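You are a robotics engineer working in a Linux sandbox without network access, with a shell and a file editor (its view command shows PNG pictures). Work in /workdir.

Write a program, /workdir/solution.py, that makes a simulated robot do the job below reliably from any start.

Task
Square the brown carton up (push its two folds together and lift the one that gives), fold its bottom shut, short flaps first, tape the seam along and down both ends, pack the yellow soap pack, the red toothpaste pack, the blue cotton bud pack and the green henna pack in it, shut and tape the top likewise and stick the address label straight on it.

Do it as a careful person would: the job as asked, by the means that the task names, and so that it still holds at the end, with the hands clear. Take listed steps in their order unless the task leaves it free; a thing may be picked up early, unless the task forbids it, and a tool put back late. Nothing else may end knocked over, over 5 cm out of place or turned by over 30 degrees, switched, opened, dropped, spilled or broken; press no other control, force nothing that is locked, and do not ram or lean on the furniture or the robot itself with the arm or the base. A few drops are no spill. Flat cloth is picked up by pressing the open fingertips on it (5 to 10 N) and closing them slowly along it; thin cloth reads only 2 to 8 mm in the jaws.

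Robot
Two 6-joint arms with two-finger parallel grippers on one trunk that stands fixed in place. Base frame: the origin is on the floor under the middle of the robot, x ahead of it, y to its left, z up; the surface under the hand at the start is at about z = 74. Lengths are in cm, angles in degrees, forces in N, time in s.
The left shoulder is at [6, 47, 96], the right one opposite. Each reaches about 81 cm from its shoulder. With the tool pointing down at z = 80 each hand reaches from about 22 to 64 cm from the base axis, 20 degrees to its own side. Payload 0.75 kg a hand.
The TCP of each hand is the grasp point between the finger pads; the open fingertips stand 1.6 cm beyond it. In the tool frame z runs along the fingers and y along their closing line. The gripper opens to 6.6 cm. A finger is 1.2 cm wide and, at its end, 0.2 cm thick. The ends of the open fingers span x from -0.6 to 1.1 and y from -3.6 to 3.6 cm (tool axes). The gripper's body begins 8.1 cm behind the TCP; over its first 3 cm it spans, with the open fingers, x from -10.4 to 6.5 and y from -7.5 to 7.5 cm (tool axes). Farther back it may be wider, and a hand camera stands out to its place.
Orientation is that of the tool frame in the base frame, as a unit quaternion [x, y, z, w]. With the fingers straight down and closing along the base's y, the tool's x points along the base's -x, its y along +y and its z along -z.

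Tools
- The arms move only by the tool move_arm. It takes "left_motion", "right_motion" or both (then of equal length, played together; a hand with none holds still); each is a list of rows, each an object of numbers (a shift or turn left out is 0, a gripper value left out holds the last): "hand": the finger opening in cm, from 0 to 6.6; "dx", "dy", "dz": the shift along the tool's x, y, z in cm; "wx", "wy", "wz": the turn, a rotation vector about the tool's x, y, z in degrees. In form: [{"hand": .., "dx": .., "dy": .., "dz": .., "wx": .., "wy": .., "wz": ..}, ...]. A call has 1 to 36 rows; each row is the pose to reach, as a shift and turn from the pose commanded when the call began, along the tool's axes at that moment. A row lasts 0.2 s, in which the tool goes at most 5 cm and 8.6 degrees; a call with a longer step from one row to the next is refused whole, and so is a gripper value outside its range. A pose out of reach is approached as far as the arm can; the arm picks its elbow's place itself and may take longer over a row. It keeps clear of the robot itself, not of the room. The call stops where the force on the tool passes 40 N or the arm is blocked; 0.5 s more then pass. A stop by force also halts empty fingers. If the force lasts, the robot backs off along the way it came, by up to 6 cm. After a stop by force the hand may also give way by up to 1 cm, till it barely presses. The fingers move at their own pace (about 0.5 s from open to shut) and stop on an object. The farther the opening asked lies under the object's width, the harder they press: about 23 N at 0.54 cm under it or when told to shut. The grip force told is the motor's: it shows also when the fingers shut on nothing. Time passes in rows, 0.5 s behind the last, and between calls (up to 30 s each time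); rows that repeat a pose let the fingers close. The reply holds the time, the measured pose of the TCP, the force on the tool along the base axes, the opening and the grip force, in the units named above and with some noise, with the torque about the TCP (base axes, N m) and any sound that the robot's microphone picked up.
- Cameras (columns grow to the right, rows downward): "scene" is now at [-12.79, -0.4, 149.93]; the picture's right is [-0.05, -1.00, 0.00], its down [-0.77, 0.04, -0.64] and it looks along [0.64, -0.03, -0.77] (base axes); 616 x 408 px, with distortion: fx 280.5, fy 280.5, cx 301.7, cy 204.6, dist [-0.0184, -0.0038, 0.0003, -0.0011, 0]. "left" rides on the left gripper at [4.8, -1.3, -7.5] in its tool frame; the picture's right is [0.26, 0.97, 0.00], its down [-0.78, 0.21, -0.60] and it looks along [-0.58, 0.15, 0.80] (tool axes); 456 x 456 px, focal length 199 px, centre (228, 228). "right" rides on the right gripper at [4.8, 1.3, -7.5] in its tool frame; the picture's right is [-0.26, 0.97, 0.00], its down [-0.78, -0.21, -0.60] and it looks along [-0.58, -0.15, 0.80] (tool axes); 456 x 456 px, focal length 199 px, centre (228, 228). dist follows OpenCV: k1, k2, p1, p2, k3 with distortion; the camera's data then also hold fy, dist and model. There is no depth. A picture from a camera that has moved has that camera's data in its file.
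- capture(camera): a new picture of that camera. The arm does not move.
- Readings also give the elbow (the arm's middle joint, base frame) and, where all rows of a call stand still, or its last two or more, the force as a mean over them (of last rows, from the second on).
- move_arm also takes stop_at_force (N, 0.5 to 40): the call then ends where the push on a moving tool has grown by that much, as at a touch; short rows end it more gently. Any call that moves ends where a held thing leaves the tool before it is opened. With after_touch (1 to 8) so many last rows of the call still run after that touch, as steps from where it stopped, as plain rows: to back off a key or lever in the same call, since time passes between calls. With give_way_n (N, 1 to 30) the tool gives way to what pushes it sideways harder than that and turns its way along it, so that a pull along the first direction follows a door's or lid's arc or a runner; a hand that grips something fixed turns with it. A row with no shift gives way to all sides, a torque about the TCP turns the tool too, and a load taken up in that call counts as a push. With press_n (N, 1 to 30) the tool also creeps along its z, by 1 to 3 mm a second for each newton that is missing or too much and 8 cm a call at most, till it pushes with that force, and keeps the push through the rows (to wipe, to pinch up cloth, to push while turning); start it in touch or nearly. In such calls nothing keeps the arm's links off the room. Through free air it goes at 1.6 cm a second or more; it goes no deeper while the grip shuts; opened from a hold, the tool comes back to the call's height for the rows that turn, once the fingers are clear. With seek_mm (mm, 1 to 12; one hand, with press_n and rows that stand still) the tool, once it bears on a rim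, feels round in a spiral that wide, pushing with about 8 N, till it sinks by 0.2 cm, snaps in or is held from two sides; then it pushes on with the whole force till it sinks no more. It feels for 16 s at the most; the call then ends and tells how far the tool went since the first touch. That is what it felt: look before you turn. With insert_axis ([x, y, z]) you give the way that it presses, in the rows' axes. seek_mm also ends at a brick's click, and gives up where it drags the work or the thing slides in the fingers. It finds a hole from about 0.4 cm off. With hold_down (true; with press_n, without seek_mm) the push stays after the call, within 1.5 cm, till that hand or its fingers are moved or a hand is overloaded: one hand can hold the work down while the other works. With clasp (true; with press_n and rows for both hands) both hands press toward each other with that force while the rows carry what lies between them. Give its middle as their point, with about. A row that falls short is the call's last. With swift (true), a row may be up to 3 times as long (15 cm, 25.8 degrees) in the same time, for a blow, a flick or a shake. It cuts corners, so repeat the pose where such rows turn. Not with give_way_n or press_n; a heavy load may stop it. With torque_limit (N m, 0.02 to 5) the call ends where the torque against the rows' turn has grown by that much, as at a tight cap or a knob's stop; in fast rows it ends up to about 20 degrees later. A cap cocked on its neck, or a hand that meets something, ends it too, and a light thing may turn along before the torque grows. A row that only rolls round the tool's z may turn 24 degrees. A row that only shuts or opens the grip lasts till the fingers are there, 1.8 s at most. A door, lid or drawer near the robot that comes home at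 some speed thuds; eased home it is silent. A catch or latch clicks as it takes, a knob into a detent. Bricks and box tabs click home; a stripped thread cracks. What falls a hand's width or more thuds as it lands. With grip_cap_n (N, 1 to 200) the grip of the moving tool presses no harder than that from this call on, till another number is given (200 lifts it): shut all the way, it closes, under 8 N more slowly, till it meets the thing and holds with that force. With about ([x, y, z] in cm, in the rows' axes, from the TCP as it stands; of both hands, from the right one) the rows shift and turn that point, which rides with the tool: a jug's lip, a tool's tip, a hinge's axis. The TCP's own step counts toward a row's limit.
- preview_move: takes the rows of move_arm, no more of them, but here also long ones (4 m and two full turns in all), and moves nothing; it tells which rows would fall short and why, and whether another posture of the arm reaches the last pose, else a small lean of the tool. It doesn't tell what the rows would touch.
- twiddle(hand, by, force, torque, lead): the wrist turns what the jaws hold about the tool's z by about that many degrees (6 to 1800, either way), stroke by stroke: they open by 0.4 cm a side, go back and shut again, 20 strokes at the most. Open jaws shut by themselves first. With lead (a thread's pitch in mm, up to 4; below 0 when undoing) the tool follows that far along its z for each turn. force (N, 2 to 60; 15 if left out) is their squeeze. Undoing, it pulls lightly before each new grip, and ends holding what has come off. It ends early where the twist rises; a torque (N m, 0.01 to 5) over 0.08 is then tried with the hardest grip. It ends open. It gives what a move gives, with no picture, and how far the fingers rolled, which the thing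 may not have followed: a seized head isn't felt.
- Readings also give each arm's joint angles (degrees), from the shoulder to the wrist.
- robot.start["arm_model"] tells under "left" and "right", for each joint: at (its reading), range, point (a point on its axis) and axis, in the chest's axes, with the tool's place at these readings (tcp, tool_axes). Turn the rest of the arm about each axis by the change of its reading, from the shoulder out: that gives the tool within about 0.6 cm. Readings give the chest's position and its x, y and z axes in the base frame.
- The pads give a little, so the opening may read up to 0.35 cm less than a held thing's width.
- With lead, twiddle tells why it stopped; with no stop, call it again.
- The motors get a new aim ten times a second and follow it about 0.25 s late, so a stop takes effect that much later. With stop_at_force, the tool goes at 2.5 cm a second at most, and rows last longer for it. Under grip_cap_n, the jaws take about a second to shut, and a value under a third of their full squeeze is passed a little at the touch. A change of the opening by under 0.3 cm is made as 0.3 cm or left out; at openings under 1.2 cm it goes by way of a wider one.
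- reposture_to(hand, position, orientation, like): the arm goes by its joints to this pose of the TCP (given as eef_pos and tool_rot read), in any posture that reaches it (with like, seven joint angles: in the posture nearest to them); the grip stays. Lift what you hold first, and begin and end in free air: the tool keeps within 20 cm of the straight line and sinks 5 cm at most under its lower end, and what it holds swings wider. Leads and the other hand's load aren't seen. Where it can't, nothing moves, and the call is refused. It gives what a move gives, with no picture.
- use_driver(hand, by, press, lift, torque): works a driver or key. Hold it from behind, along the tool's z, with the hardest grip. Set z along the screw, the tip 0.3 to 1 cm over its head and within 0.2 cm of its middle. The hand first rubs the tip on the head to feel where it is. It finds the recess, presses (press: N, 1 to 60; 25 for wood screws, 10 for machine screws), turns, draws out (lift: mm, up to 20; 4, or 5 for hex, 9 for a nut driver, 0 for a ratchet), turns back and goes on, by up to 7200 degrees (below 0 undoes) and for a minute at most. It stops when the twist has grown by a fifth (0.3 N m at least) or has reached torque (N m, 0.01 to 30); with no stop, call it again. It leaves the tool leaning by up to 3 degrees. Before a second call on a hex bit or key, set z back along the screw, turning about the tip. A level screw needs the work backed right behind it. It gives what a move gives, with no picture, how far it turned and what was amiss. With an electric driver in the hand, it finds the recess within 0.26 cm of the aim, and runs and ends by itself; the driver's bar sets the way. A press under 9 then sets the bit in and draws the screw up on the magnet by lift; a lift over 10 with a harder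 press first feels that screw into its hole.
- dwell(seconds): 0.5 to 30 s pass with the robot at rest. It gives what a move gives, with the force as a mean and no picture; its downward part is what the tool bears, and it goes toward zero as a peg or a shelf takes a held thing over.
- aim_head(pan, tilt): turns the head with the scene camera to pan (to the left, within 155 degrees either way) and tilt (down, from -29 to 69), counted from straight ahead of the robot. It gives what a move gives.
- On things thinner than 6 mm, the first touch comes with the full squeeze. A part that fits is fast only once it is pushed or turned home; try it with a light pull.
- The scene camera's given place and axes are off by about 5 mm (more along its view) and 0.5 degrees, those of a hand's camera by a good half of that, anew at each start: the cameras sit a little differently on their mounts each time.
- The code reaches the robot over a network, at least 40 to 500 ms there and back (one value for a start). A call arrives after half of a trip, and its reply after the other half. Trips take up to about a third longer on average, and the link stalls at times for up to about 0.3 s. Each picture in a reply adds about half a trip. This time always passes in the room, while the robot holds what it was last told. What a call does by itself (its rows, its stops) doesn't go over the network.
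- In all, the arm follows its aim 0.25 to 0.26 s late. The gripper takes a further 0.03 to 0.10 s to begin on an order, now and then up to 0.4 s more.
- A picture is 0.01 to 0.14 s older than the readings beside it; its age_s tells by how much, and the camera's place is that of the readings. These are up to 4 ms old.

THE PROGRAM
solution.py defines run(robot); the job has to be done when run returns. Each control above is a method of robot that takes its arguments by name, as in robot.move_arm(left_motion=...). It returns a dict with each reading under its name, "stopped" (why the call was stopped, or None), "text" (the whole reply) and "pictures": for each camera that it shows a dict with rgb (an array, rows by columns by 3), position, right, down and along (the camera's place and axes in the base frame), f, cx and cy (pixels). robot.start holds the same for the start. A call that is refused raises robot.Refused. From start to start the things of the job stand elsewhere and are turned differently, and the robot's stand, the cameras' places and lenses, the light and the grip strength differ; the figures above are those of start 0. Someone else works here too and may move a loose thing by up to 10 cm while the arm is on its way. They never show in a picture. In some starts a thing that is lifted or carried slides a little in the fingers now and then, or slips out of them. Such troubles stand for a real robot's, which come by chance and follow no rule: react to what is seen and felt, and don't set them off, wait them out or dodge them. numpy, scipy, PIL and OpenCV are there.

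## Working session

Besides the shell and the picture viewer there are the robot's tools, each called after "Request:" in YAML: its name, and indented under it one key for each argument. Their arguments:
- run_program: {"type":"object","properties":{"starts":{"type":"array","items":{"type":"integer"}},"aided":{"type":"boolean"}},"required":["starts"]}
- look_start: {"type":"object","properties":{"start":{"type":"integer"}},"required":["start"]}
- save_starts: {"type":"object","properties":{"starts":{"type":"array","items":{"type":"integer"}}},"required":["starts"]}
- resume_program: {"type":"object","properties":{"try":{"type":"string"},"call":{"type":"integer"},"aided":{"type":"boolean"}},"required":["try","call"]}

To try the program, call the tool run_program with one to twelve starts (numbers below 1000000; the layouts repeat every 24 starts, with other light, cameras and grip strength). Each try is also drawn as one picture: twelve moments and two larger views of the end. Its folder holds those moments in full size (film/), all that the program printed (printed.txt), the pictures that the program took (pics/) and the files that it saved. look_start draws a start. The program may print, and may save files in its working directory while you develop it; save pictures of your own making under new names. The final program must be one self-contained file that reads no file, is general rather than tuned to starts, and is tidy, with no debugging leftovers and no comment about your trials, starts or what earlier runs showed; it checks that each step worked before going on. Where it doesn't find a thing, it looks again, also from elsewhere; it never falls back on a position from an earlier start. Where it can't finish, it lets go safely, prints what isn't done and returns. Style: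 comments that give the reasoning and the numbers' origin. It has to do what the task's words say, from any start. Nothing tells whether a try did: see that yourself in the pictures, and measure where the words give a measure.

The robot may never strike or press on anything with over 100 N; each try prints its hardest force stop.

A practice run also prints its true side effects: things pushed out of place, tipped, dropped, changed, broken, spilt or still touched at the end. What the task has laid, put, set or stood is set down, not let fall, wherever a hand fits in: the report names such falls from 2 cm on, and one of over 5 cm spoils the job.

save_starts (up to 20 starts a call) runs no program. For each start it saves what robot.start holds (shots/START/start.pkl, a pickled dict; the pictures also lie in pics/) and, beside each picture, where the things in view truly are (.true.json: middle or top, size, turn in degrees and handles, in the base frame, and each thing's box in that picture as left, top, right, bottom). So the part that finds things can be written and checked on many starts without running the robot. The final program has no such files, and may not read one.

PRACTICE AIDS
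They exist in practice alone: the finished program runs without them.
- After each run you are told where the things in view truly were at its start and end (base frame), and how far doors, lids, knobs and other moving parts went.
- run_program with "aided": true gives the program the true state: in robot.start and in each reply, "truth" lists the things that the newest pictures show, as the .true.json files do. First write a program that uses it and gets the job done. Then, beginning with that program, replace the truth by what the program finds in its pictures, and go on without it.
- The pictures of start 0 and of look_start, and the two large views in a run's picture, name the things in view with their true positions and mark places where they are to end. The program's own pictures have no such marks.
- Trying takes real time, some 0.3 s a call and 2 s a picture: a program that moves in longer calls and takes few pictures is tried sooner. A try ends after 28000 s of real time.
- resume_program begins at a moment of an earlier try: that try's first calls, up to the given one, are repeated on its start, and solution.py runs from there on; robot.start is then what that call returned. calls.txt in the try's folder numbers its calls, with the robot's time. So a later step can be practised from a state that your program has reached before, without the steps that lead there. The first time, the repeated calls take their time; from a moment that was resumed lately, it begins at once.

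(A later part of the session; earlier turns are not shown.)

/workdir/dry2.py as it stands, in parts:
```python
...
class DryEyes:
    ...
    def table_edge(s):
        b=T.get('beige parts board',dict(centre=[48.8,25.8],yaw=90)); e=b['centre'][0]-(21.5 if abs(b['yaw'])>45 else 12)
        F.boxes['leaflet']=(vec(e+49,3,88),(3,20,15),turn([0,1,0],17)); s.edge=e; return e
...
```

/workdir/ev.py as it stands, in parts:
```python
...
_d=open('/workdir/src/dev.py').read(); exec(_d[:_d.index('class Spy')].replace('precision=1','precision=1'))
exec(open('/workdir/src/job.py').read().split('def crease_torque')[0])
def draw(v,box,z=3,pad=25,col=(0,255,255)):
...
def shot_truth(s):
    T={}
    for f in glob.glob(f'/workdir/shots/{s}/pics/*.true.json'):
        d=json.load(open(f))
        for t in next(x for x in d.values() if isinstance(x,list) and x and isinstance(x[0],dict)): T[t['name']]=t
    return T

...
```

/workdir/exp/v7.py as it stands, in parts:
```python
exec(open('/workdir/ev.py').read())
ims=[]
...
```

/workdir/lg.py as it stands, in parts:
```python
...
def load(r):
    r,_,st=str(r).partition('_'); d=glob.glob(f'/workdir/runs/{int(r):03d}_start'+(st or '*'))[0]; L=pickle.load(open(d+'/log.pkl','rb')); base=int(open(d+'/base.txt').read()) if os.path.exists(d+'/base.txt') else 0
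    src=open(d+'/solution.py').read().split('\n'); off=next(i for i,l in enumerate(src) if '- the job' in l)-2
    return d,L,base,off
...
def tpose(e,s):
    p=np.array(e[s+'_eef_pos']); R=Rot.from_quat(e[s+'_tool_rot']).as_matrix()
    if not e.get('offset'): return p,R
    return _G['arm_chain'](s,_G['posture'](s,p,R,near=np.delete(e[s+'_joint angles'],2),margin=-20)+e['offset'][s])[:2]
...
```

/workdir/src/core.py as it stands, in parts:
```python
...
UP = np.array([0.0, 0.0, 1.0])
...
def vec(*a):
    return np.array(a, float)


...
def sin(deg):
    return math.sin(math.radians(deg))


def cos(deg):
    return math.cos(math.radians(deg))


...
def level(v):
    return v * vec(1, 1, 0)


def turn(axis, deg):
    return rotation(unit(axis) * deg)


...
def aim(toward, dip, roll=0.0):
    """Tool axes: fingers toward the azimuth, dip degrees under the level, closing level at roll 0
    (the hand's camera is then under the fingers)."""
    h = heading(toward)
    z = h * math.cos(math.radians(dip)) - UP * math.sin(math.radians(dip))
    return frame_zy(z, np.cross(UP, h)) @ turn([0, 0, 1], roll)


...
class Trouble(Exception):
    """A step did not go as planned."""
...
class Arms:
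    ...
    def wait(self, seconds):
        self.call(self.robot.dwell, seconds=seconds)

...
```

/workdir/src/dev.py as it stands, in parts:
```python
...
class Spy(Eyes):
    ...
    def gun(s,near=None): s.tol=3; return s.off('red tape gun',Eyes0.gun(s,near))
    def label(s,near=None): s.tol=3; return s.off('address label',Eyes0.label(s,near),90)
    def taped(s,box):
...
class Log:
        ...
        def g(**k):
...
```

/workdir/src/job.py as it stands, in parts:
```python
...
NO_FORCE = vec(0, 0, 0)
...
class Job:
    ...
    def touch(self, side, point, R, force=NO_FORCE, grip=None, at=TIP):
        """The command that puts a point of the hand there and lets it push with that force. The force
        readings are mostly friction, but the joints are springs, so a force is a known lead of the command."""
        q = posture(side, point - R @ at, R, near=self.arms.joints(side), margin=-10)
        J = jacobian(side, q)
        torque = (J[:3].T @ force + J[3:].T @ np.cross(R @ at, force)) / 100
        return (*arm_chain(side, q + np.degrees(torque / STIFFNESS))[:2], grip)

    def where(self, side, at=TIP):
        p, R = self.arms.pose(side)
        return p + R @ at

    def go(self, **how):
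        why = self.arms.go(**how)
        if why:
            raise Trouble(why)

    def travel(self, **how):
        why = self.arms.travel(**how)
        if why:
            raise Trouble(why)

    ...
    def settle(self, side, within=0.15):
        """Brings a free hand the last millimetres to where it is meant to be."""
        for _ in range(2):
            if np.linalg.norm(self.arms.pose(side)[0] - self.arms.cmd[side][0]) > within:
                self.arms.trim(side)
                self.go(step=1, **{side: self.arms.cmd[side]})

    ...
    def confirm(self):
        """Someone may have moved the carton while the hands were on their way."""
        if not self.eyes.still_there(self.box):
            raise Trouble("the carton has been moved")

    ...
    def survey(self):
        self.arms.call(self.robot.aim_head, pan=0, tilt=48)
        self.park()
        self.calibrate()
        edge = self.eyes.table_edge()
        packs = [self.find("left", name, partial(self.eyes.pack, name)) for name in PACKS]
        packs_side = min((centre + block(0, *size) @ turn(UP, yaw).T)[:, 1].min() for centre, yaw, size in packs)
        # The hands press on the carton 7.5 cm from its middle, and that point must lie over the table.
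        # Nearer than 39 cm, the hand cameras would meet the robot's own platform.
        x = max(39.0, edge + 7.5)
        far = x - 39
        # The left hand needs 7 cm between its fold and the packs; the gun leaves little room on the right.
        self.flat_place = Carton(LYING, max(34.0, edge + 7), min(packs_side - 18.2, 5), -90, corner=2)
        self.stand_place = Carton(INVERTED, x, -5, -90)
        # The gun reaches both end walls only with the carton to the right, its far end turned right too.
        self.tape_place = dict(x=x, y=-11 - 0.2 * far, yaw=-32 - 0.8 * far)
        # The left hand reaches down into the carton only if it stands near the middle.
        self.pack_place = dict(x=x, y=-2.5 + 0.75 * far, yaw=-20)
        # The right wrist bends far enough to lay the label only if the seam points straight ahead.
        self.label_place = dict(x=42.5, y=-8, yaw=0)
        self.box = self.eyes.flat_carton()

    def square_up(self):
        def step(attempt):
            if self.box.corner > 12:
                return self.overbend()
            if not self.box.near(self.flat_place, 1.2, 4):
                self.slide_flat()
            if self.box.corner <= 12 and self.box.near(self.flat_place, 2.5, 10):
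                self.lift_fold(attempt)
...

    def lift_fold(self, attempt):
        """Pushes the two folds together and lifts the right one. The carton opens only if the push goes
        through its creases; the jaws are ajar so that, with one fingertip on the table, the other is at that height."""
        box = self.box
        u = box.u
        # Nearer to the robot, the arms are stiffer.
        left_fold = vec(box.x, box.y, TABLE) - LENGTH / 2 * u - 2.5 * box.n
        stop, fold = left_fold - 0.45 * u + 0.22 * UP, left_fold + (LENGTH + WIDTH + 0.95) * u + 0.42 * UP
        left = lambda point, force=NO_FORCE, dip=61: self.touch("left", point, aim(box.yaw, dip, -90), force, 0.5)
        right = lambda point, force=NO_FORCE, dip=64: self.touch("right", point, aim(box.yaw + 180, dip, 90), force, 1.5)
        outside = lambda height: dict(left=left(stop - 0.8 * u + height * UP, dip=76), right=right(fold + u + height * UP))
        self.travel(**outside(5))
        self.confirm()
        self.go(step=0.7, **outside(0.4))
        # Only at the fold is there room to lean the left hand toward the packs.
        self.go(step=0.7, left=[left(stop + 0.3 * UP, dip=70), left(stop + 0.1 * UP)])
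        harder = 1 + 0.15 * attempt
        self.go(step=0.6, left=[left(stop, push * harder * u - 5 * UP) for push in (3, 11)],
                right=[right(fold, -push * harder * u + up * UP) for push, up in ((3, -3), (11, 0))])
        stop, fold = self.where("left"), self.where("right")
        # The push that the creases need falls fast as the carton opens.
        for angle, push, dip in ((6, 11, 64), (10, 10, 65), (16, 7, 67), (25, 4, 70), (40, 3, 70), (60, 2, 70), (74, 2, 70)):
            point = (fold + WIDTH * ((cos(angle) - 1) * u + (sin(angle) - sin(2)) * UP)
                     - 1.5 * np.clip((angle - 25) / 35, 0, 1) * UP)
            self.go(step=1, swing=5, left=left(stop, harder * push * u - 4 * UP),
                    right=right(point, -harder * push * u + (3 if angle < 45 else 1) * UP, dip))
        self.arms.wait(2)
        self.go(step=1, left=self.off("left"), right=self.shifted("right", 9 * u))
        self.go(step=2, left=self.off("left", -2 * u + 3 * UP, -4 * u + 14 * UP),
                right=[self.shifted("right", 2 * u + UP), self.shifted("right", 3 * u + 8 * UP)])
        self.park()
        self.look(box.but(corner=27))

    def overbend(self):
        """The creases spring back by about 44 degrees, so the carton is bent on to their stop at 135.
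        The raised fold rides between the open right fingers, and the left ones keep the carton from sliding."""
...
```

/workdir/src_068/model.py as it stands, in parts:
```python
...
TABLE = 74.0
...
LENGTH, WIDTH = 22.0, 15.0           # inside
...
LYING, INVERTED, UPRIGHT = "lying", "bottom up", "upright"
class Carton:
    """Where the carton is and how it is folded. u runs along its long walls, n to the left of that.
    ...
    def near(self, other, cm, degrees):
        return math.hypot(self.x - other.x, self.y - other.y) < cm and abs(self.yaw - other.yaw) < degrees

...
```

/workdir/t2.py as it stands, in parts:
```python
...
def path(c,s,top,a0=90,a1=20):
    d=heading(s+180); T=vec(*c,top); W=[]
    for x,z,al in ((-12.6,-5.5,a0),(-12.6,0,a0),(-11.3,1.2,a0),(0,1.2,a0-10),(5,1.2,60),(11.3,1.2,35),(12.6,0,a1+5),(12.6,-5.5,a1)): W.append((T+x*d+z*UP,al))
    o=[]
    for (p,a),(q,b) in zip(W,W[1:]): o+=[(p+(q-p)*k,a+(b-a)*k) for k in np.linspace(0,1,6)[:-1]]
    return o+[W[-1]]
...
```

```bash
cd /workdir && cat > exp/a1.py <<'E'
import sys; sys.path.insert(0,'/workdir')
from lg import *
from dry import hand_points
for r in ('69_0','69_2','69_5','69_6','69_7','69_8','69_3','69_4'):
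    d,L,base,off=load(r)
    T={}
    for e in L:
        for t in e.get('truth',[]): T.setdefault(t['name'],t)
    b=T['black parts board']; g=T['red tape gun']
    print(r,'board',b['centre'],b['size'],b['yaw'],'gun',g['centre'],g['yaw'])
    for k,e in enumerate(L):
        if any(n=='lift_fold' and l-off==272 for n,l in e['stack']):
            p0,R0=tpose(L[k-1],'right'); p,R=tpose(e,'right')
            print('  ',k+1,(e['stopped'] or '')[11:50],'F',np.array(e['right_force']),np.array(L[k-1]['right_force']),'tip',p0+R0@[.25,0,1.6],p+R@[.25,0,1.6],'q',np.array(e['right_joint angles']))
            if not e['stopped']: break
E
python3 exp/a1.py
```

```text
69_0 board [38.5, -41.1, 74.4] [27.0, 32.0, 0.8] -94.0 gun [38.9, -34.2, 77.7] -4.0
   56 row 4 (right hand): the force on the to F [ 3.1  1.7 -1.1] [-9.  -6.8 16.4] tip [ 31.9 -27.6  75.1] [ 32.2 -27.3  75.1] q [ 20.1  20.6   0.  135.7  67.   28.4 -35.8]
   76 row 3 (right hand): the force on the to F [-0.1  1.7  0.2] [-8.  -8.4 21.7] tip [ 32.5 -28.2  75.1] [ 32.5 -28.1  75.1] q [ 18.2  20.7   0.  135.5  65.8  29.3 -37.5]
   96 row 3 (right hand): the force on the to F [ 0.3 -0.3  2.1] [-12.7 -11.5  25.9] tip [ 32.  -28.2  75.1] [ 32.1 -28.1  75.1] q [ 18.7  20.3   0.  136.2  65.6  28.8 -36.4]
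   109 row 3 (right hand): the force on the to F [0.5 0.  2.4] [-8.9 -8.1 22.2] tip [ 32.  -28.5  75.1] [ 32.1 -28.4  75.1] q [ 18.1  20.2   0.  136.6  65.9  29.  -37.4]
   129 row 4 (right hand): the force on the to F [ 1.7 -0.1  1.2] [-5.6 -3.8 13.1] tip [ 31.8 -27.7  75.1] [ 31.9 -27.6  75.1] q [ 20.2  19.9   0.  136.8  67.4  27.4 -36.1]
   142 row 4 (right hand): the force on the to F [0.1 2.5 0. ] [-9.7 -7.7 18.1] tip [ 31.7 -28.3  75.1] [ 31.9 -28.2  75.1] q [ 18.7  20.    0.  136.9  67.   28.5 -37.4]
69_2 board [43.8, -41.0, 74.4] [27.0, 32.0, 0.8] -90.0 gun [43.7, -34.2, 77.7] 0.0
   56  F [ -0.5 -10.4  -1.6] [-2.8 -2.4  4.5] tip [ 31.9 -26.2  74.9] [ 31.7 -24.2  74.8] q [ 26.6  22.6   0.  133.   62.9  28.1 -35.7]
69_5 board [51.2, -40.1, 74.4] [27.0, 32.0, 0.8] -85.0 gun [50.5, -33.3, 77.7] 5.0
   56  F [  0.6 -14.3  -0.9] [-4.3 -1.8  5. ] tip [ 35.1 -23.4  74.9] [ 35.4 -22.1  74.7] q [ 27.3  26.5   0.  123.6  57.8  28.2 -21.4]
69_6 board [42.6, -39.7, 74.4] [27.0, 32.0, 0.8] -90.0 gun [42.6, -32.8, 77.7] 0.0
   56 row 5 (right hand): the force on the to F [-0.6  0.3  2.5] [-4.5 -1.9  5.2] tip [ 32.4 -26.9  75.1] [ 32.6 -26.7  75. ] q [ 21.9  21.3   0.  134.2  60.9  28.1 -29.7]
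   69 row 3 (right hand): the force on the to F [ 0.  -0.4  3.7] [-8.3 -7.  17.2] tip [ 32.2 -27.6  75. ] [ 32.2 -27.5  75. ] q [ 20.6  20.9   0.  135.2  60.8  28.5 -30.2]
   89 row 4 (right hand): the force on the to F [0.9 2.4 0.2] [-5.2 -4.1  9.3] tip [ 32.1 -27.2  75.1] [ 32.3 -26.9  75. ] q [ 21.8  21.    0.  134.8  61.4  28.  -30.3]
   102 row 4 (right hand): the force on the to F [-2.  -0.1  0.2] [-4.3 -4.1 12.8] tip [ 32.1 -27.3  75. ] [ 32.1 -27.2  75. ] q [ 21.6  20.7   0.  135.7  62.2  27.5 -31. ]
   122 row 4 (right hand): the force on the to F [-1.   0.8  0.5] [-8.2 -5.7 14.6] tip [ 32.1 -27.3  75. ] [ 32.2 -27.1  75. ] q [ 21.7  20.8   0.  135.2  61.3  27.7 -30.2]
   135 row 5 (right hand): the force on the to F [2.7 1.8 0.4] [-4.4 -2.9  8.5] tip [ 32.7 -27.9  75. ] [ 32.9 -27.5  75. ] q [ 20.3  21.2   0.  134.2  60.   28.6 -31.4]
69_7 board [44.4, -41.3, 74.4] [27.0, 32.0, 0.8] -88.0 gun [44.1, -34.4, 77.7] 2.0
   91  F [ -2.5 -14.7  -4.8] [-3.4 -2.   4.9] tip [ 32.2 -26.5  74.8] [ 32.6 -25.4  74.5] q [ 23.9  23.2   0.  132.1  62.1  28.1 -34.2]
69_8 board [42.8, -41.4, 74.4] [27.0, 32.0, 0.8] -90.0 gun [42.8, -34.6, 77.7] 0.0
   56  F [  0.1 -13.5  -5.5] [-5.3 -2.5  6.1] tip [ 31.5 -26.7  74.8] [ 32.  -25.3  74.7] q [ 24.8  22.1   0.  134.3  65.4  26.3 -37.7]
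69_3 board [51.8, -40.8, 74.4] [27.0, 32.0, 0.8] -93.0 gun [52.1, -34.0, 77.7] -3.0
   56  F [ -1.4 -14.9  -2.3] [-3.6 -1.8  5.2] tip [ 35.4 -22.9  74.5] [ 35.6 -21.5  74.4] q [ 27.9  27.2   0.  123.2  54.5  29.7 -20.6]
69_4 board [51.7, -39.3, 74.4] [27.0, 32.0, 0.8] -82.0 gun [50.7, -32.6, 77.7] 8.0
   56  F [  1.5 -14.4  -3.7] [-0.8 -0.2  4.9] tip [ 35.  -22.6  74.8] [ 35.2 -21.3  74.6] q [ 29.5  26.8   0.  123.4  56.7  28.2 -21.5]
```

```bash
cd /workdir && ls runs/069_start0/film; cat m.py | head -20
```

```text
00_0s.png
01_31s.png
02_71s.png
03_91s.png
04_99s.png
05_133s.png
06_171s.png
07_210s.png
08_264s.png
09_287s.png
10_315s.png
11_337s.png
#!/usr/bin/env python3
"""m.py out cols scale file[:x0,y0,x1,y1][@rot] ... : montage"""
import sys
from PIL import Image, ImageDraw
out,cols,scale=sys.argv[1],int(sys.argv[2]),float(sys.argv[3])
ims=[]
import os
if os.path.exists("/workdir/v/"+out+".png"): os.remove("/workdir/v/"+out+".png")
for a in sys.argv[4:]:
    rot=0;g=1
    if '^' in a: a,g=a.split('^'); g=float(g)
    if '@' in a: a,rot=a.split('@'); rot=int(rot)
    box=None
    if ':' in a: a,b=a.split(':'); box=tuple(map(int,b.split(',')))
    m=Image.open(a).convert('RGB')
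    if box: m=m.crop(box)
    if rot: m=m.rotate(rot,expand=True)
    if g!=1: m=m.point(lambda v:int(255*(v/255)**(1/g)))
    m=m.resize((int(m.width*scale),int(m.height*scale)),Image.LANCZOS)
    ImageDraw.Draw(m).text((2,2),a.split('/')[-1][:-4],fill=(255,255,0))
```

```bash
cd /workdir && python3 lg.py 69_2 56 64 a| cut -c1-230; echo; python3 lg.py 69_5 56 63 a| cut -c1-230; echo; python3 lg.py 69_7 91 99 a | cut -c1-230; cat > exp/a1.py <<'E'
exec(open('/workdir/ev.py').read())
for s in range(20):
    T=shot_truth(s); o=f'{s}:'
    b=T.get('beige parts board'); 
    if b: o+=f" beige {b['centre'][:2]} {b['size'][:2]} {b['yaw']}"
    lab=T['address label']; gy=lab['yaw']+90; c=vec(*lab['centre'])+turn(UP,gy)@vec(-3.5,6.9,0)
    o+=f" black~{c[:2]} y{gy:.0f} edge(x=33) {c[1]+13.5/cos(gy)+(33-c[0])*math.tan(math.radians(gy)):.1f} soap {T['yellow soap pack']['centre'][:2]}"
    print(o)
E
python3 exp/a1.py; ls exp | tr '\n' ' '
```

```text
56 lift_fol:272  l[31.8 12.5 74.3]e[ 1.4  1.4 -0.1]o0.4 r[ 31.7 -24.2  74.8]e[ 0.5 -0.6  0. ]o1.7 
57 lift_fol:279  l[32.1 12.6 74.2]e[ 1.9  1.9 -0.3]o0.3 r[ 31.6 -24.   75.8]e[ 0.6 -1.8 -0.6]o1.8 
58 lift_fol:279  l[32.1 12.7 74.2]e[ 1.8  1.9 -0.3]o0.3 r[ 31.7 -23.8  76.9]e[ 0.7 -1.6 -0.6]o1.7 
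59 lift_fol:279  l[32.1 12.9 74.1]e[ 1.4  1.4 -0.2]o0.3 r[ 31.8 -23.6  78.3]e[ 0.5 -1.3 -0.6]o1.7 
60 lift_fol:279  l[32.1 13.  74.1]e[ 1.  1. -0.]o0.3 r[ 32.  -23.2  80.6]e[ 0.5 -1.2 -0.4]o1.6 
61 lift_fol:279  l[32.1 13.1 74.1]e[0.9 0.9 0. ]o0.2 r[ 32.9 -22.5  83.2]e[ 1.3 -2.4 -0.5]o1.8 
62 lift_fol:279  STOP 5 (right hand): the arm was blocked (hand on  l[32.1 13.5 74.1]e[0. 0. 0.]o0.3 r[ 35.3 -21.7  85.4]e[0. 0. 0.]o1.6 
63 withdraw:158  l[32.2 13.4 74.1]e[-0. -0.  0.]o0.5 r[ 35.1 -21.8  85.2]e[-0.2 -0.1 -0.2]o1.5 
64 withdraw:164  l[32.1 12.8 74.7]e[-0.1 -0.6  0.6]o2.8 

56 lift_fol:272  l[33.8 15.9 74.2]e[ 1.2  1.9 -0.2]o0.3 r[ 35.4 -22.1  74.7]e[ 1.5 -1.9 -0.1]o1.3 
57 lift_fol:279  l[33.9 15.9 74.1]e[ 1.7  2.  -0.3]o0.3 r[ 35.6 -22.   75.8]e[ 1.3 -2.4 -0.6]o1.3 
58 lift_fol:279  l[33.8 15.9 74.1]e[ 1.5  1.9 -0.2]o0.3 r[ 35.7 -21.9  76.8]e[ 1.3 -2.3 -0.7]o1.3 
59 lift_fol:279  l[33.8 16.  74.1]e[ 1.   1.3 -0. ]o0.2 r[ 36.  -21.8  78.3]e[ 1.2 -1.9 -0.5]o1.4 
60 lift_fol:279  l[33.8 16.1 74.1]e[0.6 0.8 0.1]o0.2 r[ 36.4 -21.3  80.6]e[ 1.3 -1.7 -0.4]o1.4 
61 lift_fol:279  l[33.8 16.2 74.1]e[0.5 0.8 0.2]o0.2 r[ 37.2 -20.6  83.2]e[ 2.1 -2.8 -0.4]o1.3 
62 lift_fol:279  STOP 5 (right hand): the arm was blocked (hand on  l[33.8 16.4 74.1]e[0. 0. 0.]o0.4 r[ 39.6 -19.6  85.7]e[0. 0. 0.]o1.5 
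63 withdraw:158  l[33.7 16.4 74.2]e[-0. -0.  0.]o0.4 r[ 39.5 -19.6  85.7]e[-0.1  0.1 -0. ]o1.5 

91 lift_fol:272  l[32.2 12.1 74.6]e[1.9 1.2 0.2]o0.5 r[ 32.6 -25.4  74.5]e[ 1.  -1.6 -0.2]o1.3 
92 lift_fol:279  l[32.2 12.2 74.5]e[ 1.7  1.9 -0.3]o0.7 r[ 32.6 -25.1  75.6]e[ 0.8 -1.8 -0.5]o1.2 
93 lift_fol:279  l[32.2 12.2 74.5]e[ 1.5  1.7 -0.3]o0.7 r[ 32.8 -25.1  76.7]e[ 0.9 -1.7 -0.5]o1.3 
94 lift_fol:279  l[32.2 12.2 74.5]e[ 1.1  1.2 -0.1]o0.7 r[ 32.9 -25.   78.2]e[ 0.7 -1.5 -0.4]o1.3 
95 lift_fol:279  l[32.2 12.2 74.5]e[0.7 0.7 0.1]o0.7 r[ 33.1 -24.6  80.3]e[ 0.7 -1.5 -0.4]o1.3 
96 lift_fol:279  l[32.3 12.5 74.5]e[0.7 0.7 0.2]o0.7 r[ 33.9 -23.9  82.8]e[ 1.4 -2.7 -0.5]o1.2 
97 lift_fol:279  STOP 5 (right hand): the arm was blocked (hand on  l[33.1 13.2 74.6]e[0. 0. 0.]o0.6 r[ 36.1 -22.6  85.3]e[0. 0. 0.]o1.5 
98 withdraw:158  l[33.1 13.3 74.5]e[-0.   0.  -0.1]o0.5 r[ 36.1 -22.6  85.2]e[-0. -0. -0.]o1.5 
99 withdraw:164  l[33.1 12.9 74.7]e[ 0.  -0.4  0.2]o2.9 
0: beige [38.8, 25.8] [20.0, 30.0] -90.0 black~[ 38.5 -41.2] y-4 edge(x=33) -27.3 soap [30.3, 21.8]
1: beige [51.4, 30.1] [20.0, 30.0] -90.0 black~[ 50.8 -40.9] y-6 edge(x=33) -25.4 soap [42.9, 26.1]
2: beige [43.8, 25.8] [20.0, 30.0] -90.0 black~[ 43.8 -41.1] y0 edge(x=33) -27.6 soap [35.3, 21.8]
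3: beige [51.6, 30.1] [20.0, 30.0] -90.0 black~[ 51.9 -40.9] y-3 edge(x=33) -26.4 soap [43.1, 26.2]
4: beige [50.1, 29.8] [20.0, 30.0] -92.0 black~[ 51.8 -39.5] y8 edge(x=33) -28.5 soap [41.5, 26.0]
5: beige [51.3, 30.0] [20.0, 30.0] -90.0 black~[ 51.2 -40.1] y5 edge(x=33) -28.2 soap [42.7, 26.1]
6: beige [43.8, 25.8] [20.0, 30.0] -90.0 black~[ 42.6 -39.8] y0 edge(x=33) -26.3 soap [35.3, 21.8]
7: beige [43.8, 25.8] [20.0, 30.0] -90.0 black~[ 44.5 -41.3] y2 edge(x=33) -28.2 soap [35.3, 21.8]
8: beige [43.8, 25.8] [20.0, 30.0] -90.0 black~[ 42.9 -41.5] y0 edge(x=33) -28.0 soap [35.3, 21.8]
9: beige [48.8, 30.8] [20.0, 30.0] -90.0 black~[ 50.3 -39.7] y-9 edge(x=33) -23.3 soap [40.3, 26.8]
10: beige [48.8, 30.8] [20.0, 30.0] -90.0 black~[ 50.  -38.7] y-2 edge(x=33) -24.6 soap [40.3, 26.8]
11: beige [40.1, 29.3] [20.0, 30.0] -91.0 black~[ 41.1 -40. ] y-2 edge(x=33) -26.2 soap [31.5, 25.5]
12: beige [43.8, 25.8] [20.0, 30.0] -90.0 black~[ 43.4 -43.8] y4 edge(x=33) -31.0 soap [35.3, 21.8]
13: beige [38.2, 29.7] [20.0, 30.0] -88.0 black~[ 43.8 -40.9] y14 edge(x=33) -29.6 soap [29.8, 25.4]
14: beige [50.1, 30.3] [20.0, 30.0] -92.0 black~[ 50.5 -41. ] y7 edge(x=33) -29.5 soap [41.5, 26.6]
15: beige [43.8, 25.8] [20.0, 30.0] -90.0 black~[ 44.3 -41.4] y-5 edge(x=33) -26.9 soap [35.3, 21.8]
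16: beige [46.1, 36.2] [20.0, 30.0] -4.0 black~[ 54.3 -42.3] y-3 edge(x=33) -27.7 soap [49.5, 27.4]
17: beige [38.8, 30.8] [20.0, 30.0] -90.0 black~[ 40.9 -39. ] y-4 edge(x=33) -24.9 soap [30.3, 26.8]
18: beige [51.1, 29.6] [20.0, 30.0] -89.0 black~[ 51.  -39.3] y7 edge(x=33) -27.9 soap [42.6, 25.5]
19: black~[ 48.8 -41.1] y0 edge(x=33) -27.6 soap [40.3, 21.8]
_cfg.py _rs.py a1.py cal.pkl e1.py e10.py e11.py e12.py e12b.py e13.py e14.py e15.py e16.py e17.py e18.py e19.py e2.py e20.py e21.py e22.py e23.py e24.py e25.py e26.py e27.py e28.py e29.py e3.py e4.py e5.py e6.py e7.py e8.py e9.py gunlib.py lib.py v1.py v2.py v3.py v4.py v5.py v6.py v7.py v8.py v9.py verb.py x1.py x2.py x3.py 
```

```bash
cd /workdir && cat exp/x3.py; for d in runs/067_*; do echo $d; cat $d/printed.txt | cut -c1-200 | tail -14; done; cat > exp/a1.py <<'E'
import sys; sys.path.insert(0,'/workdir')
from lg import *
for r in ('68_1','68_11','68_16','69_2','69_3','69_4','69_5','69_7','69_8'):
    d,L,base,off=load(r)
    ks=[k for k,e in enumerate(L) if any(n=='lift_fold' for n,l in e['stack'])]
    for k in ks:
        if L[k]['call']=='capture' and any(n=='confirm' for n,l in L[k]['stack']):
            tip=lambda e,s:(lambda p,R:p+R@[.25,0,1.6])(*tpose(e,s)); dip=lambda e,s:-np.degrees(np.arcsin(tpose(e,s)[1][2,2]))
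            e=L[k+3]
            if e.get('stopped'): continue
            ok=not any(x.get('stopped') for x in L[k+3:k+11])
            print(r,k+4,'OK' if ok else 'PLANK','zl %.2f zr %.2f'%(tip(e,'left')[2],tip(e,'right')[2]),'dips %.0f %.0f'%(dip(e,'left'),dip(e,'right')),'open',e['left_opening'],e['right_opening'],'dist',np.array([np.linalg.norm(tip(x,'left')-tip(x,'right')) for x in L[k+3:k+9] if 'left_eef_pos' in x]))
E
python3 exp/a1.py
```

```text
def tape(self):
    self.shut(); self.hold_flaps(17); box=self.box
    u, n, top = box.u, box.n, box.top
    self.take_gun()
    def roller(along, height, pitch, force=NO_FORCE, lean=0, y=0):
        return self.with_gun(top - along * u + height * UP + y * n, turn(u,lean)@gun_axes(box.yaw + 180, pitch), force)
    def tell(tag):
        e=self.arms.last; T={t['name']:t for t in e['truth']}; b=true_carton(e['truth'],box); p,R=self.arms.pose('right')
        if 'red tape gun' not in T: return print(tag,e.get('heard'))
        r,A=true_gun(T['red tape gun'],R); q=r-b.top
        print(tag,vec(-q@u,q@n,q[2]),'l%.1f'%math.degrees(math.asin(A[:,0]@n)),'t',T['red tape gun']['tilt'],'b%.1f %.1f'%(b.x,b.y),self.arms.heard); self.arms.heard=''
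    self.travel(right=roller(-9, 7, 82))
    for lean,F,y in ((12,6,0),(-12,6,0),(8,6,0),(-8,6,0),(4,6,0),(-4,6,0),(0,2,0),(0,4,0),(0,6,2.2)):
        self.arms.go(step=1.5, right=roller(-9, 3.5, 82,lean=lean,y=y)); self.roller, self.gun_in_hand = s_held(self); self.arms.trim('right')
        self.arms.go(step=1.5, right=roller(-9, 3, 82,lean=lean,y=y)); self.arms.heard=''
        h=1.4+2.5*sin(abs(lean))
        self.arms.go(step=0.7, right=[roller(-9, h, 82, -F * UP,lean,y),roller(-3, h, 82, -F * UP,lean,y)]); tell(f'{lean} {F}')
        self.arms.go(step=1.5, right=[roller(-3, 5, 82),roller(-3,14, 75),roller(-9, 7, 82)]); print('    ',self.arms.heard)
    raise Trouble('end')
def s_held(self):
    e=self.arms.last; T={t['name']:t for t in e['truth']}
    if 'red tape gun' not in T: return self.roller,self.gun_in_hand
    p,R=self.arms.pose('right'); r,G=true_gun(T['red tape gun'],R); return R.T@(r-p),R.T@G
Job.tape=tape
runs/067_start1
#0 finding the carton @0 t=0
   cal 11 0.89 [ 0.1  0.4 -0.3 -1.7 -0.9 -4.9] [ 0.8  0.4 -0.6 -1.1 -2.7  0. ]
   blue cott off [ 0.6  1.  -0. ] 15
#1 squaring the carton up @44 t=87
L0,61 R0,76: z73.87,74.05 rest 2.0
L0.4,61 R0,76: z73.94,74.13 11:5 rest 2.0
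L0.8,61 R0,76: z73.93,74.15 11:5 rest 2.0
L0.4,61 R1.5,64: z73.89,73.93 7:6 rest 2.0
L0,61 R0,69: z73.91,73.95 rest 2.0
L0,54 R0,76: z73.87,74.06 rest 2.0
L0,61 R0,83: z73.90,74.07 rest 2.0
L0,68 R0,76: z73.91,74.22 rest 2.0
L0,61 R0,62: z73.90,73.94 rest 2.0
L0,61 R0,76: z73.91,74.12 rest 2.0
runs/067_start4
#0 finding the carton @0 t=0
   cal 11 0.88 [-1.1 -0.1  0.1  2.4  0.4  1.1] [-0.6 -0.1  0.7  0.7 -1.  -0.9]
   blue cott off [ 1.2  0.8 -0. ] 16
#1 squaring the carton up @44 t=88
L0,61 R0,76: z73.96,73.89 rest 2.0
L0.4,61 R0,76: z74.03,74.07 11:5 rest 2.0
L0.8,61 R0,76: z73.99,74.13 13:5 rest 2.0
L0.4,61 R1.5,64: z73.99,73.93 7:4 9:4 rest 2.0
L0,61 R0,69: z73.96,73.97 rest 2.0
L0,54 R0,76: z75.05,74.01 rest 2.0
L0,61 R0,83: z73.95,73.96 rest 2.0
L0,68 R0,76: z73.95,74.03 17:4 rest 2.0
L0,61 R0,62: z73.93,73.94 rest 2.0
L0,61 R0,76: z74.27,74.30 9:5 rest 2.0
68_1 56 OK zl 74.15 zr 74.55 dips 61 64 open 0.15 1.15 dist [38.1 38.1 38.1 37.9 37.5 36.4]
68_11 56 OK zl 74.18 zr 74.62 dips 61 64 open 0.19 1.28 dist [38.  38.  37.9 37.7 37.4 36.2]
68_16 56 OK zl 74.20 zr 74.61 dips 61 64 open 0.26 1.25 dist [38.1 38.  37.9 37.8 37.4 36.3]
69_2 56 PLANK zl 74.25 zr 74.83 dips 61 63 open 0.36 1.71 dist [36.7 36.7 36.7 36.8 36.8 36.8]
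69_3 56 OK zl 74.20 zr 74.36 dips 62 64 open 0.37 1.29 dist [38.2 38.1 38.  38.  37.9 36.5]
69_4 56 OK zl 74.17 zr 74.59 dips 61 64 open 0.29 1.22 dist [38.1 38.  38.  37.8 37.4 36.3]
69_5 56 PLANK zl 74.15 zr 74.74 dips 61 63 open 0.27 1.33 dist [38.  38.  38.  38.  38.1 38.1]
69_5 82 OK zl 74.42 zr 74.58 dips 61 64 open 0.34 1.26 dist [38.  38.  38.  38.1 38.2 38.1]
69_7 91 PLANK zl 74.59 zr 74.55 dips 60 64 open 0.53 1.27 dist [37.5 37.4 37.3 37.3 37.3 37.3]
69_7 117 PLANK zl 74.23 zr 74.81 dips 61 63 open 0.4 1.69 dist [36.6 36.5 36.5 36.6 36.6 36.6]
69_7 143 PLANK zl 74.51 zr 74.61 dips 60 64 open 0.7 1.19 dist [37.3 37.2 37.1 37.1 37.2 37.1]
69_7 169 OK zl 74.23 zr 74.87 dips 60 64 open 0.29 1.76 dist [36.4 36.3 36.3 36.2 35.8 34.8]
69_8 56 OK zl 74.08 zr 74.67 dips 61 64 open 0.23 1.31 dist [38.1 38.  37.9 37.8 37.5 36.2]
```

```bash
cd /workdir && python3 - <<'E'
s=open('src/job.py').read()
a=s.index('    def lift_fold('); b=s.index('        self.arms.wait(2)\n        self.go(step=1, left=self.off("left"), right')
s=s[:a]+'''    def lift_fold(self, attempt):
        """Pushes the two folds together and lifts the right one. The carton opens only if the push goes through
        its creases, to about 2 mm. The left jaws are ajar so that, with one fingertip on the table, the other
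        is at that height. The right crease is 0.9 cm up, and the right hand is set to it by its readings."""
        box = self.box
        u = box.u
        left = lambda point, force=NO_FORCE: self.touch("left", point, aim(box.yaw, 63, -90), force, 0.5)
        right = lambda point, force=NO_FORCE, dip=64: self.touch("right", point, aim(box.yaw + 180, dip, 90), force, 0)
        # The left fingers come down 0.8 cm clear of their fold, on its near part, where the arms are stiffer.
        stop = vec(box.x, box.y, TABLE + 0.2) - (LENGTH / 2 + 1.25) * u - 2.5 * box.n
        span, height = LENGTH + WIDTH + 0.7, TABLE + (0.72, 0.6, 0.8)[attempt % 3]
        facing = lambda gap: level(stop + (span + gap) * u) + height * UP
        self.travel(left=left(stop + 5 * UP), right=right(facing(1.7) + 5 * UP))
        self.confirm()
        self.go(step=0.7, left=left(stop + 0.5 * UP), right=right(facing(1.7) + 0.4 * UP))
        self.settle("left")
        self.settle("right")
        self.go(step=0.3, left=left(stop, -6 * UP), right=right(facing(0.8)))
        stop = self.where("left")
        self.go(step=0.3, right=right(facing(0.1)))
        self.settle("right", 0.1)
        fold, harder = facing(0), 1 + 0.15 * attempt
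        self.go(step=0.5, left=left(stop, 11 * harder * u - 6 * UP), right=right(fold, -11 * harder * u))
        stop, fold = self.where("left"), self.where("right")
        # The push that the creases need falls fast as the carton opens.
        for angle, push, dip in ((6, 11, 64), (10, 10, 65), (16, 7, 67), (25, 4, 70), (40, 3, 70), (60, 2, 70), (74, 2, 70)):
            point = (fold + WIDTH * ((cos(angle) - 1) * u + (sin(angle) - sin(2)) * UP)
                     - 1.5 * np.clip((angle - 25) / 35, 0, 1) * UP)
            self.go(step=1, swing=5, left=left(stop, harder * push * u - 4 * UP),
                    right=right(point, -harder * push * u + (3 if angle < 45 else 1) * UP, dip))
            # By now the folds should have come 1.8 cm nearer to each other.
            if angle == 40 and math.dist(self.where("left"), self.where("right")) > math.dist(stop, fold) - 0.7:
                self.go(step=1, right=[right(fold + 5 * UP, -4 * u), right(fold, -4 * u)])
                raise Trouble("the carton came up flat")
'''+s[b:]
s=s.replace('''        # The left hand needs 7 cm between its fold and the packs; the gun leaves little room on the right.
        self.flat_place = Carton(LYING, max(34.0, edge + 7), min(packs_side - 18.2, 5), -90, corner=2)''','''        # The left hand needs 7.5 cm between its fold and the packs; the gun's board leaves no more on the right.
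        self.flat_place = Carton(LYING, max(34.0, edge + 7), min(packs_side - 18.5, 6), -90, corner=2)''')
s=s.replace("self.box.near(self.flat_place, 1.2, 4)","self.box.near(self.flat_place, 1, 4)").replace("self.box.near(self.flat_place, 2.5, 10)","self.box.near(self.flat_place, 1.5, 6)")
open('src/job.py','w').write(s)
E
python3 lg.py 69_3 188 225 | cut -c1-200 | grep -v -E "repost|withdraw"; python3 lg.py 69_7 1 80 | grep " C\[" | sed 's/.* C\[/C[/' | uniq -c
```

```text
188 carton:-113 scene C[34.8, -18.4, 86.4]y-33t90
189 run:936 dwell C[34.8, -18.4, 86.4]y-33t90
190 step:653  l[44.7 -3.  93.3]e[-0.8 -1.   0.1]o0.0 r[ 46.8 -40.9  98.6]e[ 0.2 -0.1  0. ]o6.6 C[34.8, -18.4, 86.4]y-33t90
193 step:653  r[ 32.6 -21.7  92.8]e[-0.   0.  -0.5]o6.6 C[34.8, -18.4, 86.4]y-33t90
194 still_th:-102 scene C[34.8, -18.4, 86.4]y-33t90
195 step:655  l[44.7 -2.2 85.2]e[-0.2  0.6 -0.1]o0.0 r[ 33.5 -21.1  85.5]e[ 0.3 -0.3  0.2]o6.6 C[34.8, -18.4, 86.4]y-33t90
196 step:656  l[43.  -4.7 84.9]e[ 5.8  4.4 -0.6]o0.0 r[ 34.9 -18.9  85.4]e[ 0.1 -1.  -0.5]o6.6 C[34.9, -18.8, 86.4]y-34t90
197 step:658  l[41.   5.5 82. ]e[ 3.3  3.6 -0.4]o0.0 r[ 35.5 -10.   81.8]e[ 0.  -1.  -1.1]o6.6 C[35.4, -9.6, 81.0]y160t84
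198 step:659  l[41.2  5.4 80.2]e[ 3.4  3.6 -0.3]o0.0 r[ 35.6 -10.   79.8]e[ 0.  -1.1 -1.1]o6.6 C[35.5, -9.6, 79.0]y160t83
199 step:660  STOP 6 (left hand): the force on the tool passed i l[39.6  5.5 79.9]e[0. 0. 0.]o0.0 r[ 35.  -11.   80.1]e[0. 0. 0.]o6.6 C[34.9, -10.4, 79.0]y162t90
209 carton:-113 scene C[34.9, -10.4, 79.0]y162t90
210 step:653  l[41.1  7.8 92.8]e[ 0.  -0.4 -0.4]o0.0 r[ 49.9 -39.1 100.3]e[-0.   0.4 -0.2]o6.6 C[34.9, -10.4, 79.0]y162t90
213 step:653  r[ 33.3 -13.7  93.1]e[-0.4  0.4 -0.2]o6.6 C[34.9, -10.4, 79.0]y162t90
214 still_th:-102 scene C[34.9, -10.4, 79.0]y162t90
215 step:655  l[40.3  7.4 85.2]e[-0.5  0.1 -0.1]o0.0 r[ 34.3 -13.6  85.3]e[ 0.3 -0.4 -0. ]o6.6 C[34.9, -10.4, 79.0]y162t90
216 step:656  l[39.1  4.2 85.5]e[ 3.   2.4 -0.2]o0.0 r[ 35.1 -10.9  85.5]e[ 1.  -1.3 -0.4]o6.6 C[35.3, -11.2, 79.0]y162t90
217 step:658  l[39.8  3.6 82.2]e[ 2.1  1.8 -0.3]o0.0 r[36.  -9.3 82.3]e[ 0.4 -0.4 -0.5]o6.6 C[34.1, -10.3, 89.9]y-24t77
218 step:659  l[39.7  3.5 80.3]e[ 2.   1.7 -0.1]o0.0 r[35.9 -9.4 80.4]e[ 0.3 -0.5 -0.4]o6.6 C[34.0, -10.4, 88.0]y-24t77
219 step:660  l[42.3  8.3 79.6]e[-0.5  0.2 -0.5]o0.0 r[ 35.1 -13.2  79.9]e[-0.1 -0.1 -0.3]o6.6 C[34.8, -10.3, 86.4]y-20t91
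220 step:661  l[43.4 10.3 93.7]e[-0.2  0.3 -0.5]o0.0 r[ 34.5 -15.   94.1]e[ 0.1 -0.  -0.1]o6.6 C[34.8, -10.3, 86.4]y-20t91
221 step:662  l[ 40.   46.3 101.7]e[-0.4  0.3 -0.7]o0.0 r[ 46.3 -23.7  97.9]e[ 0.   0.  -0.3]o6.6 C[34.8, -10.3, 86.4]y-20t91
223 step:662  r[ 40.4 -45.7 102.3]e[-0.1  0.3 -0.1]o6.6 C[34.8, -10.3, 86.4]y-20t91
224 carton:-113 scene C[34.8, -10.3, 86.4]y-20t91
225 run:936 dwell C[34.8, -10.3, 86.4]y-20t91
     18 C[41.3, 0.5, 74.2]y-74t0
```

```bash
cd /workdir && cat > st.py <<'E'
#!/usr/bin/env python3
"""st.py RUN... : the stops"""
from lg import *
for r in sys.argv[1:]:
    d,L,base,off=load(r)
    for k,e in enumerate(L):
        why=e.get('stopped') or next((a for a in e if 'out of reach' in a),None)
        if why and 'left the tool' not in why:
            s='left' if 'left hand' in why else 'right'; st=[f"{n[:9]}:{l-off}" for n,l in e['stack'] if n not in('g','play','go','call')][:2]
            print(r,base+k+1,*st,why[8:48],len(e['args'].get(s+'_motion',[])),'q',np.round(np.delete(e[s+'_joint angles'],2)),'F',np.array(e[s+'_force']),'before',np.array(next(x for x in L[k-1::-1] if s+'_force' in x)[s+'_force']))
E
python3 st.py 69_3 69_4 69_5 69_7 | grep -v lift_fold | cut -c1-220 | head -20; python3 lg.py 69_4 322 345 a | cut -c1-250 | grep -v -E "repost|withdraw"
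```

```text
69_3 199 step:660 attempts:140 in row 6 (left hand): the force on the t 9 q [  36.   38.  107.  101.   42. -135.] F [ 0.4 -0.4  0.6] before [-1.9 15.6  5.7]
69_3 239 step:684 attempts:140 in row 21 (left hand): the force on the  22 q [  49.   13.  109.   -2.   25. -115.] F [-2.6  1.6 -0.4] before [-7.4 10.3 -0.4]
69_3 250 step:684 attempts:140 in row 21 (left hand): the force on the  22 q [  48.   12.  110.    1.   26. -120.] F [-4.   2.4  0.8] before [-8.2 10.  -1.8]
69_4 333 fold_long:444 step:469 in row 18 (right hand): the force on the 22 q [ 39.   5. 138. -46. -23.  32.] F [ 8.3  4.3 -6.2] before [-3.3 -2.7  4. ]
69_4 358 fold_long:444 step:472 in row 22 (left hand): the force on the  22 q [  50.   34.   90. -117.  -22.   93.] F [ 4.3 -5.6  1.8] before [-5.8  5.1  6.3]
69_4 371 fold_top_:458 step:468 d out of reach, approached as far as the 19 q [ 82.  35.  92. -58.  56. 104.] F [ 3.2  4.7 30.8] before [-0.6  0.8  4.6]
69_4 392 step:410 attempts:140 d out of reach, approached as far as the 5 q [ 57.  28. 140.  -8. -50.  -1.] F [-2.9  6.1  4.6] before [-3.1  5.2  5.4]
69_5 93 travel:-631 travel:70 in row 4 (right hand): the force on the  11 q [ 33.  -3. 112.  23.  59.  22.] F [-8.2 -4.4 -1.7] before [  2.7  22.2 -10.4]
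69_5 396 fold_long:444 step:474 in row 17 (left hand): the arm was block 22 q [  30.   36.   85.   68.   43. -100.] F [ 8.7 -3.9 -1. ] before [-9.7  5.9  4.5]
69_5 414 step:409 attempts:140 nd out of reach, approached as far as th 6 q [  48.    8.  122. -102.   -3.  105.] F [-4.1 -6.2  2.6] before [ 0.8 -1.2  1.1]
69_5 428 step:409 attempts:140 nd out of reach, approached as far as th 6 q [  48.    8.  122. -104.   -3.  106.] F [-1.7 -4.6  1.8] before [-0.5 -1.3  1.3]
69_5 434 withdraw:166 attempts:143 nd out of reach, approached as far as th 5 q [ 48.   6. 122. -93.  -2.  96.] F [ 6.3  9.3 -4.1] before [-2.8 -4.4  1. ]
69_5 441 step:409 attempts:140 nd out of reach, approached as far as th 6 q [  48.    7.  122. -115.   -3.  118.] F [-0.7 -2.1  1.2] before [-0.6 -2.   0.5]
69_5 459 step:409 attempts:140 nd out of reach, approached as far as th 6 q [ 48.   8. 122. -99.  -2. 102.] F [-3.3 -3.7  2.7] before [ 0.  -1.6  0.9]
69_5 465 withdraw:166 attempts:143 nd out of reach, approached as far as th 5 q [ 48.   6. 122. -82.  -2.  85.] F [ 8.4  8.5 -4.2] before [-0.9 -3.5  1.1]
69_5 472 step:409 attempts:140 nd out of reach, approached as far as th 6 q [  48.    8.  122. -112.   -2.  115.] F [-0.7 -4.4  1.9] before [-0.7 -1.8  1.5]
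69_5 486 step:409 attempts:140 nd out of reach, approached as far as th 6 q [  48.    7.  122. -114.   -3.  116.] F [-4.3 -6.3  2.2] before [-0.8 -0.9  1. ]
69_7 428 fold_long:444 step:469 in row 20 (right hand): the force on the 21 q [ 40.  11. 133. -53. -18.  38.] F [ 4.5  3.8 -5.3] before [-3.6 -3.7  4.7]
69_7 453 fold_long:444 step:472 in row 20 (left hand): the arm was block 21 q [ 43.  29.  99. -96. -20.  72.] F [ 7.7 -6.4 -1.3] before [-6.4 12.5  7.6]
69_7 466 fold_top_:458 step:468 d out of reach, approached as far as the 18 q [ 82.  28. 108. -60.  44. 113.] F [ 4.2 -5.  15.5] before [-1.1 -2.1  4.1]
322 step:414  r[ 40.3 -45.9 102.4]e[-0.1  0.1 -0.1]o6.6 C[34.6, -18.3, 79.0]y150t90 ftf-50 lw88
323 carton:-113 scene C[34.6, -18.3, 79.0]y150t90 ftf-50 lw88
324 fold_top:456  l[25.2 -0.6 92.7]e[-0.3 -0.   0.3]o0.0 r[ 54.4 -18.4  92.3]e[-0.1  0.3 -0.1]o6.6 C[34.6, -18.3, 79.0]y150t90 btf-46 ftf-50 lbf90 lw88 rbf90
325 fold_top:457  l[28.2 -2.1 88.9]e[ 0.1  0.  -0. ]o0.0 r[ 54.  -18.6  88.3]e[-0.1 -0.2 -0.2]o6.6 C[34.6, -18.3, 79.0]y150t90 btf-46 lbf90 lw88 rbf90
326 fold_top:458  l[34.7 -6.1 82.3]e[ 2.5 -0.9  3.8]o0.0 r[ 50.7 -16.6  83.4]e[ 1.3 -1.1  2.1]o6.6 C[32.9, -17.5, 79.0]y150t90 bbf90 btf-46 fbf90 ltf29 lw88 rbf90 rtf104
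327 fold_top:460  r[ 49.6 -15.9  81.5]e[ 0.2 -0.4  0.2]o0.6 C[32.8, -17.5, 79.0]y150t90 bbf90 btf-46 lbf90 ltf30 lw88 rbf90 rtf104
328 fold_top:461  r[ 49.6 -16.1  93. ]e[ 0.3 -0.6 -0.5]o6.0 C[31.9, -17.0, 79.0]y151t90 bbf90 btf-46 fbf90 ftf-50 ltf20 rbf90 rtf104
329 fold_lon:442  r[ 51.9 -27.3  98.1]e[-0.3 -0.2 -0.3]o0.0 C[31.9, -17.0, 79.0]y151t90 bbf90 btf-46 fbf90 ftf-50 lbf90 rbf90 rtf104
331 fold_lon:442  r[ 24.9 -25.5  96. ]e[-0.6 -0.1  0.2]o0.0 C[31.9, -17.0, 79.0]y151t90 bbf90 btf-46 fbf90 ftf-50 lbf90 rbf90 rtf104
332 fold_lon:443  r[ 28.6 -21.1  85.6]e[ 0.5 -0.  -0.1]o0.0 C[31.9, -17.0, 79.0]y151t90 bbf90 btf-46 fbf90 ftf-50 lbf90 rbf90 rtf104
333 fold_lon:444  STOP 18 (right hand): the force on the tool passed r[ 35.8 -15.7  88.6]e[0. 0. 0.]o0.0 C[36.9, -15.2, 79.0]y167t90 bbf90 btf-48 fbf90 lbf90 ltf20 rbf90 rtf103
343 carton:-113 scene C[37.4, -14.2, 79.0]y168t90 ftf-17 ltf20
344 fold_top:456  l[23.5 -1.4 95.7]e[ 0.4 -0.9  3.1]o0.0 r[54.1 -9.8 91.1]e[ 0.  -0.4 -0.6]o6.6 C[37.4, -14.2, 79.0]y168t90 bbf90 btf-48 fbf90 ftf-17 lbf90 ltf20 lw88 rtf62
345 fold_top:457  l[26.5 -1.3 89.1]e[ 0.7 -0.2  0.2]o0.0 r[54.6 -8.5 88. ]e[-0.   0.1 -0.2]o6.6 C[37.4, -14.2, 79.0]y168t90 bbf90 btf-48 ftf-17 lbf90 ltf20 lw88 rbf90 rtf62
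```

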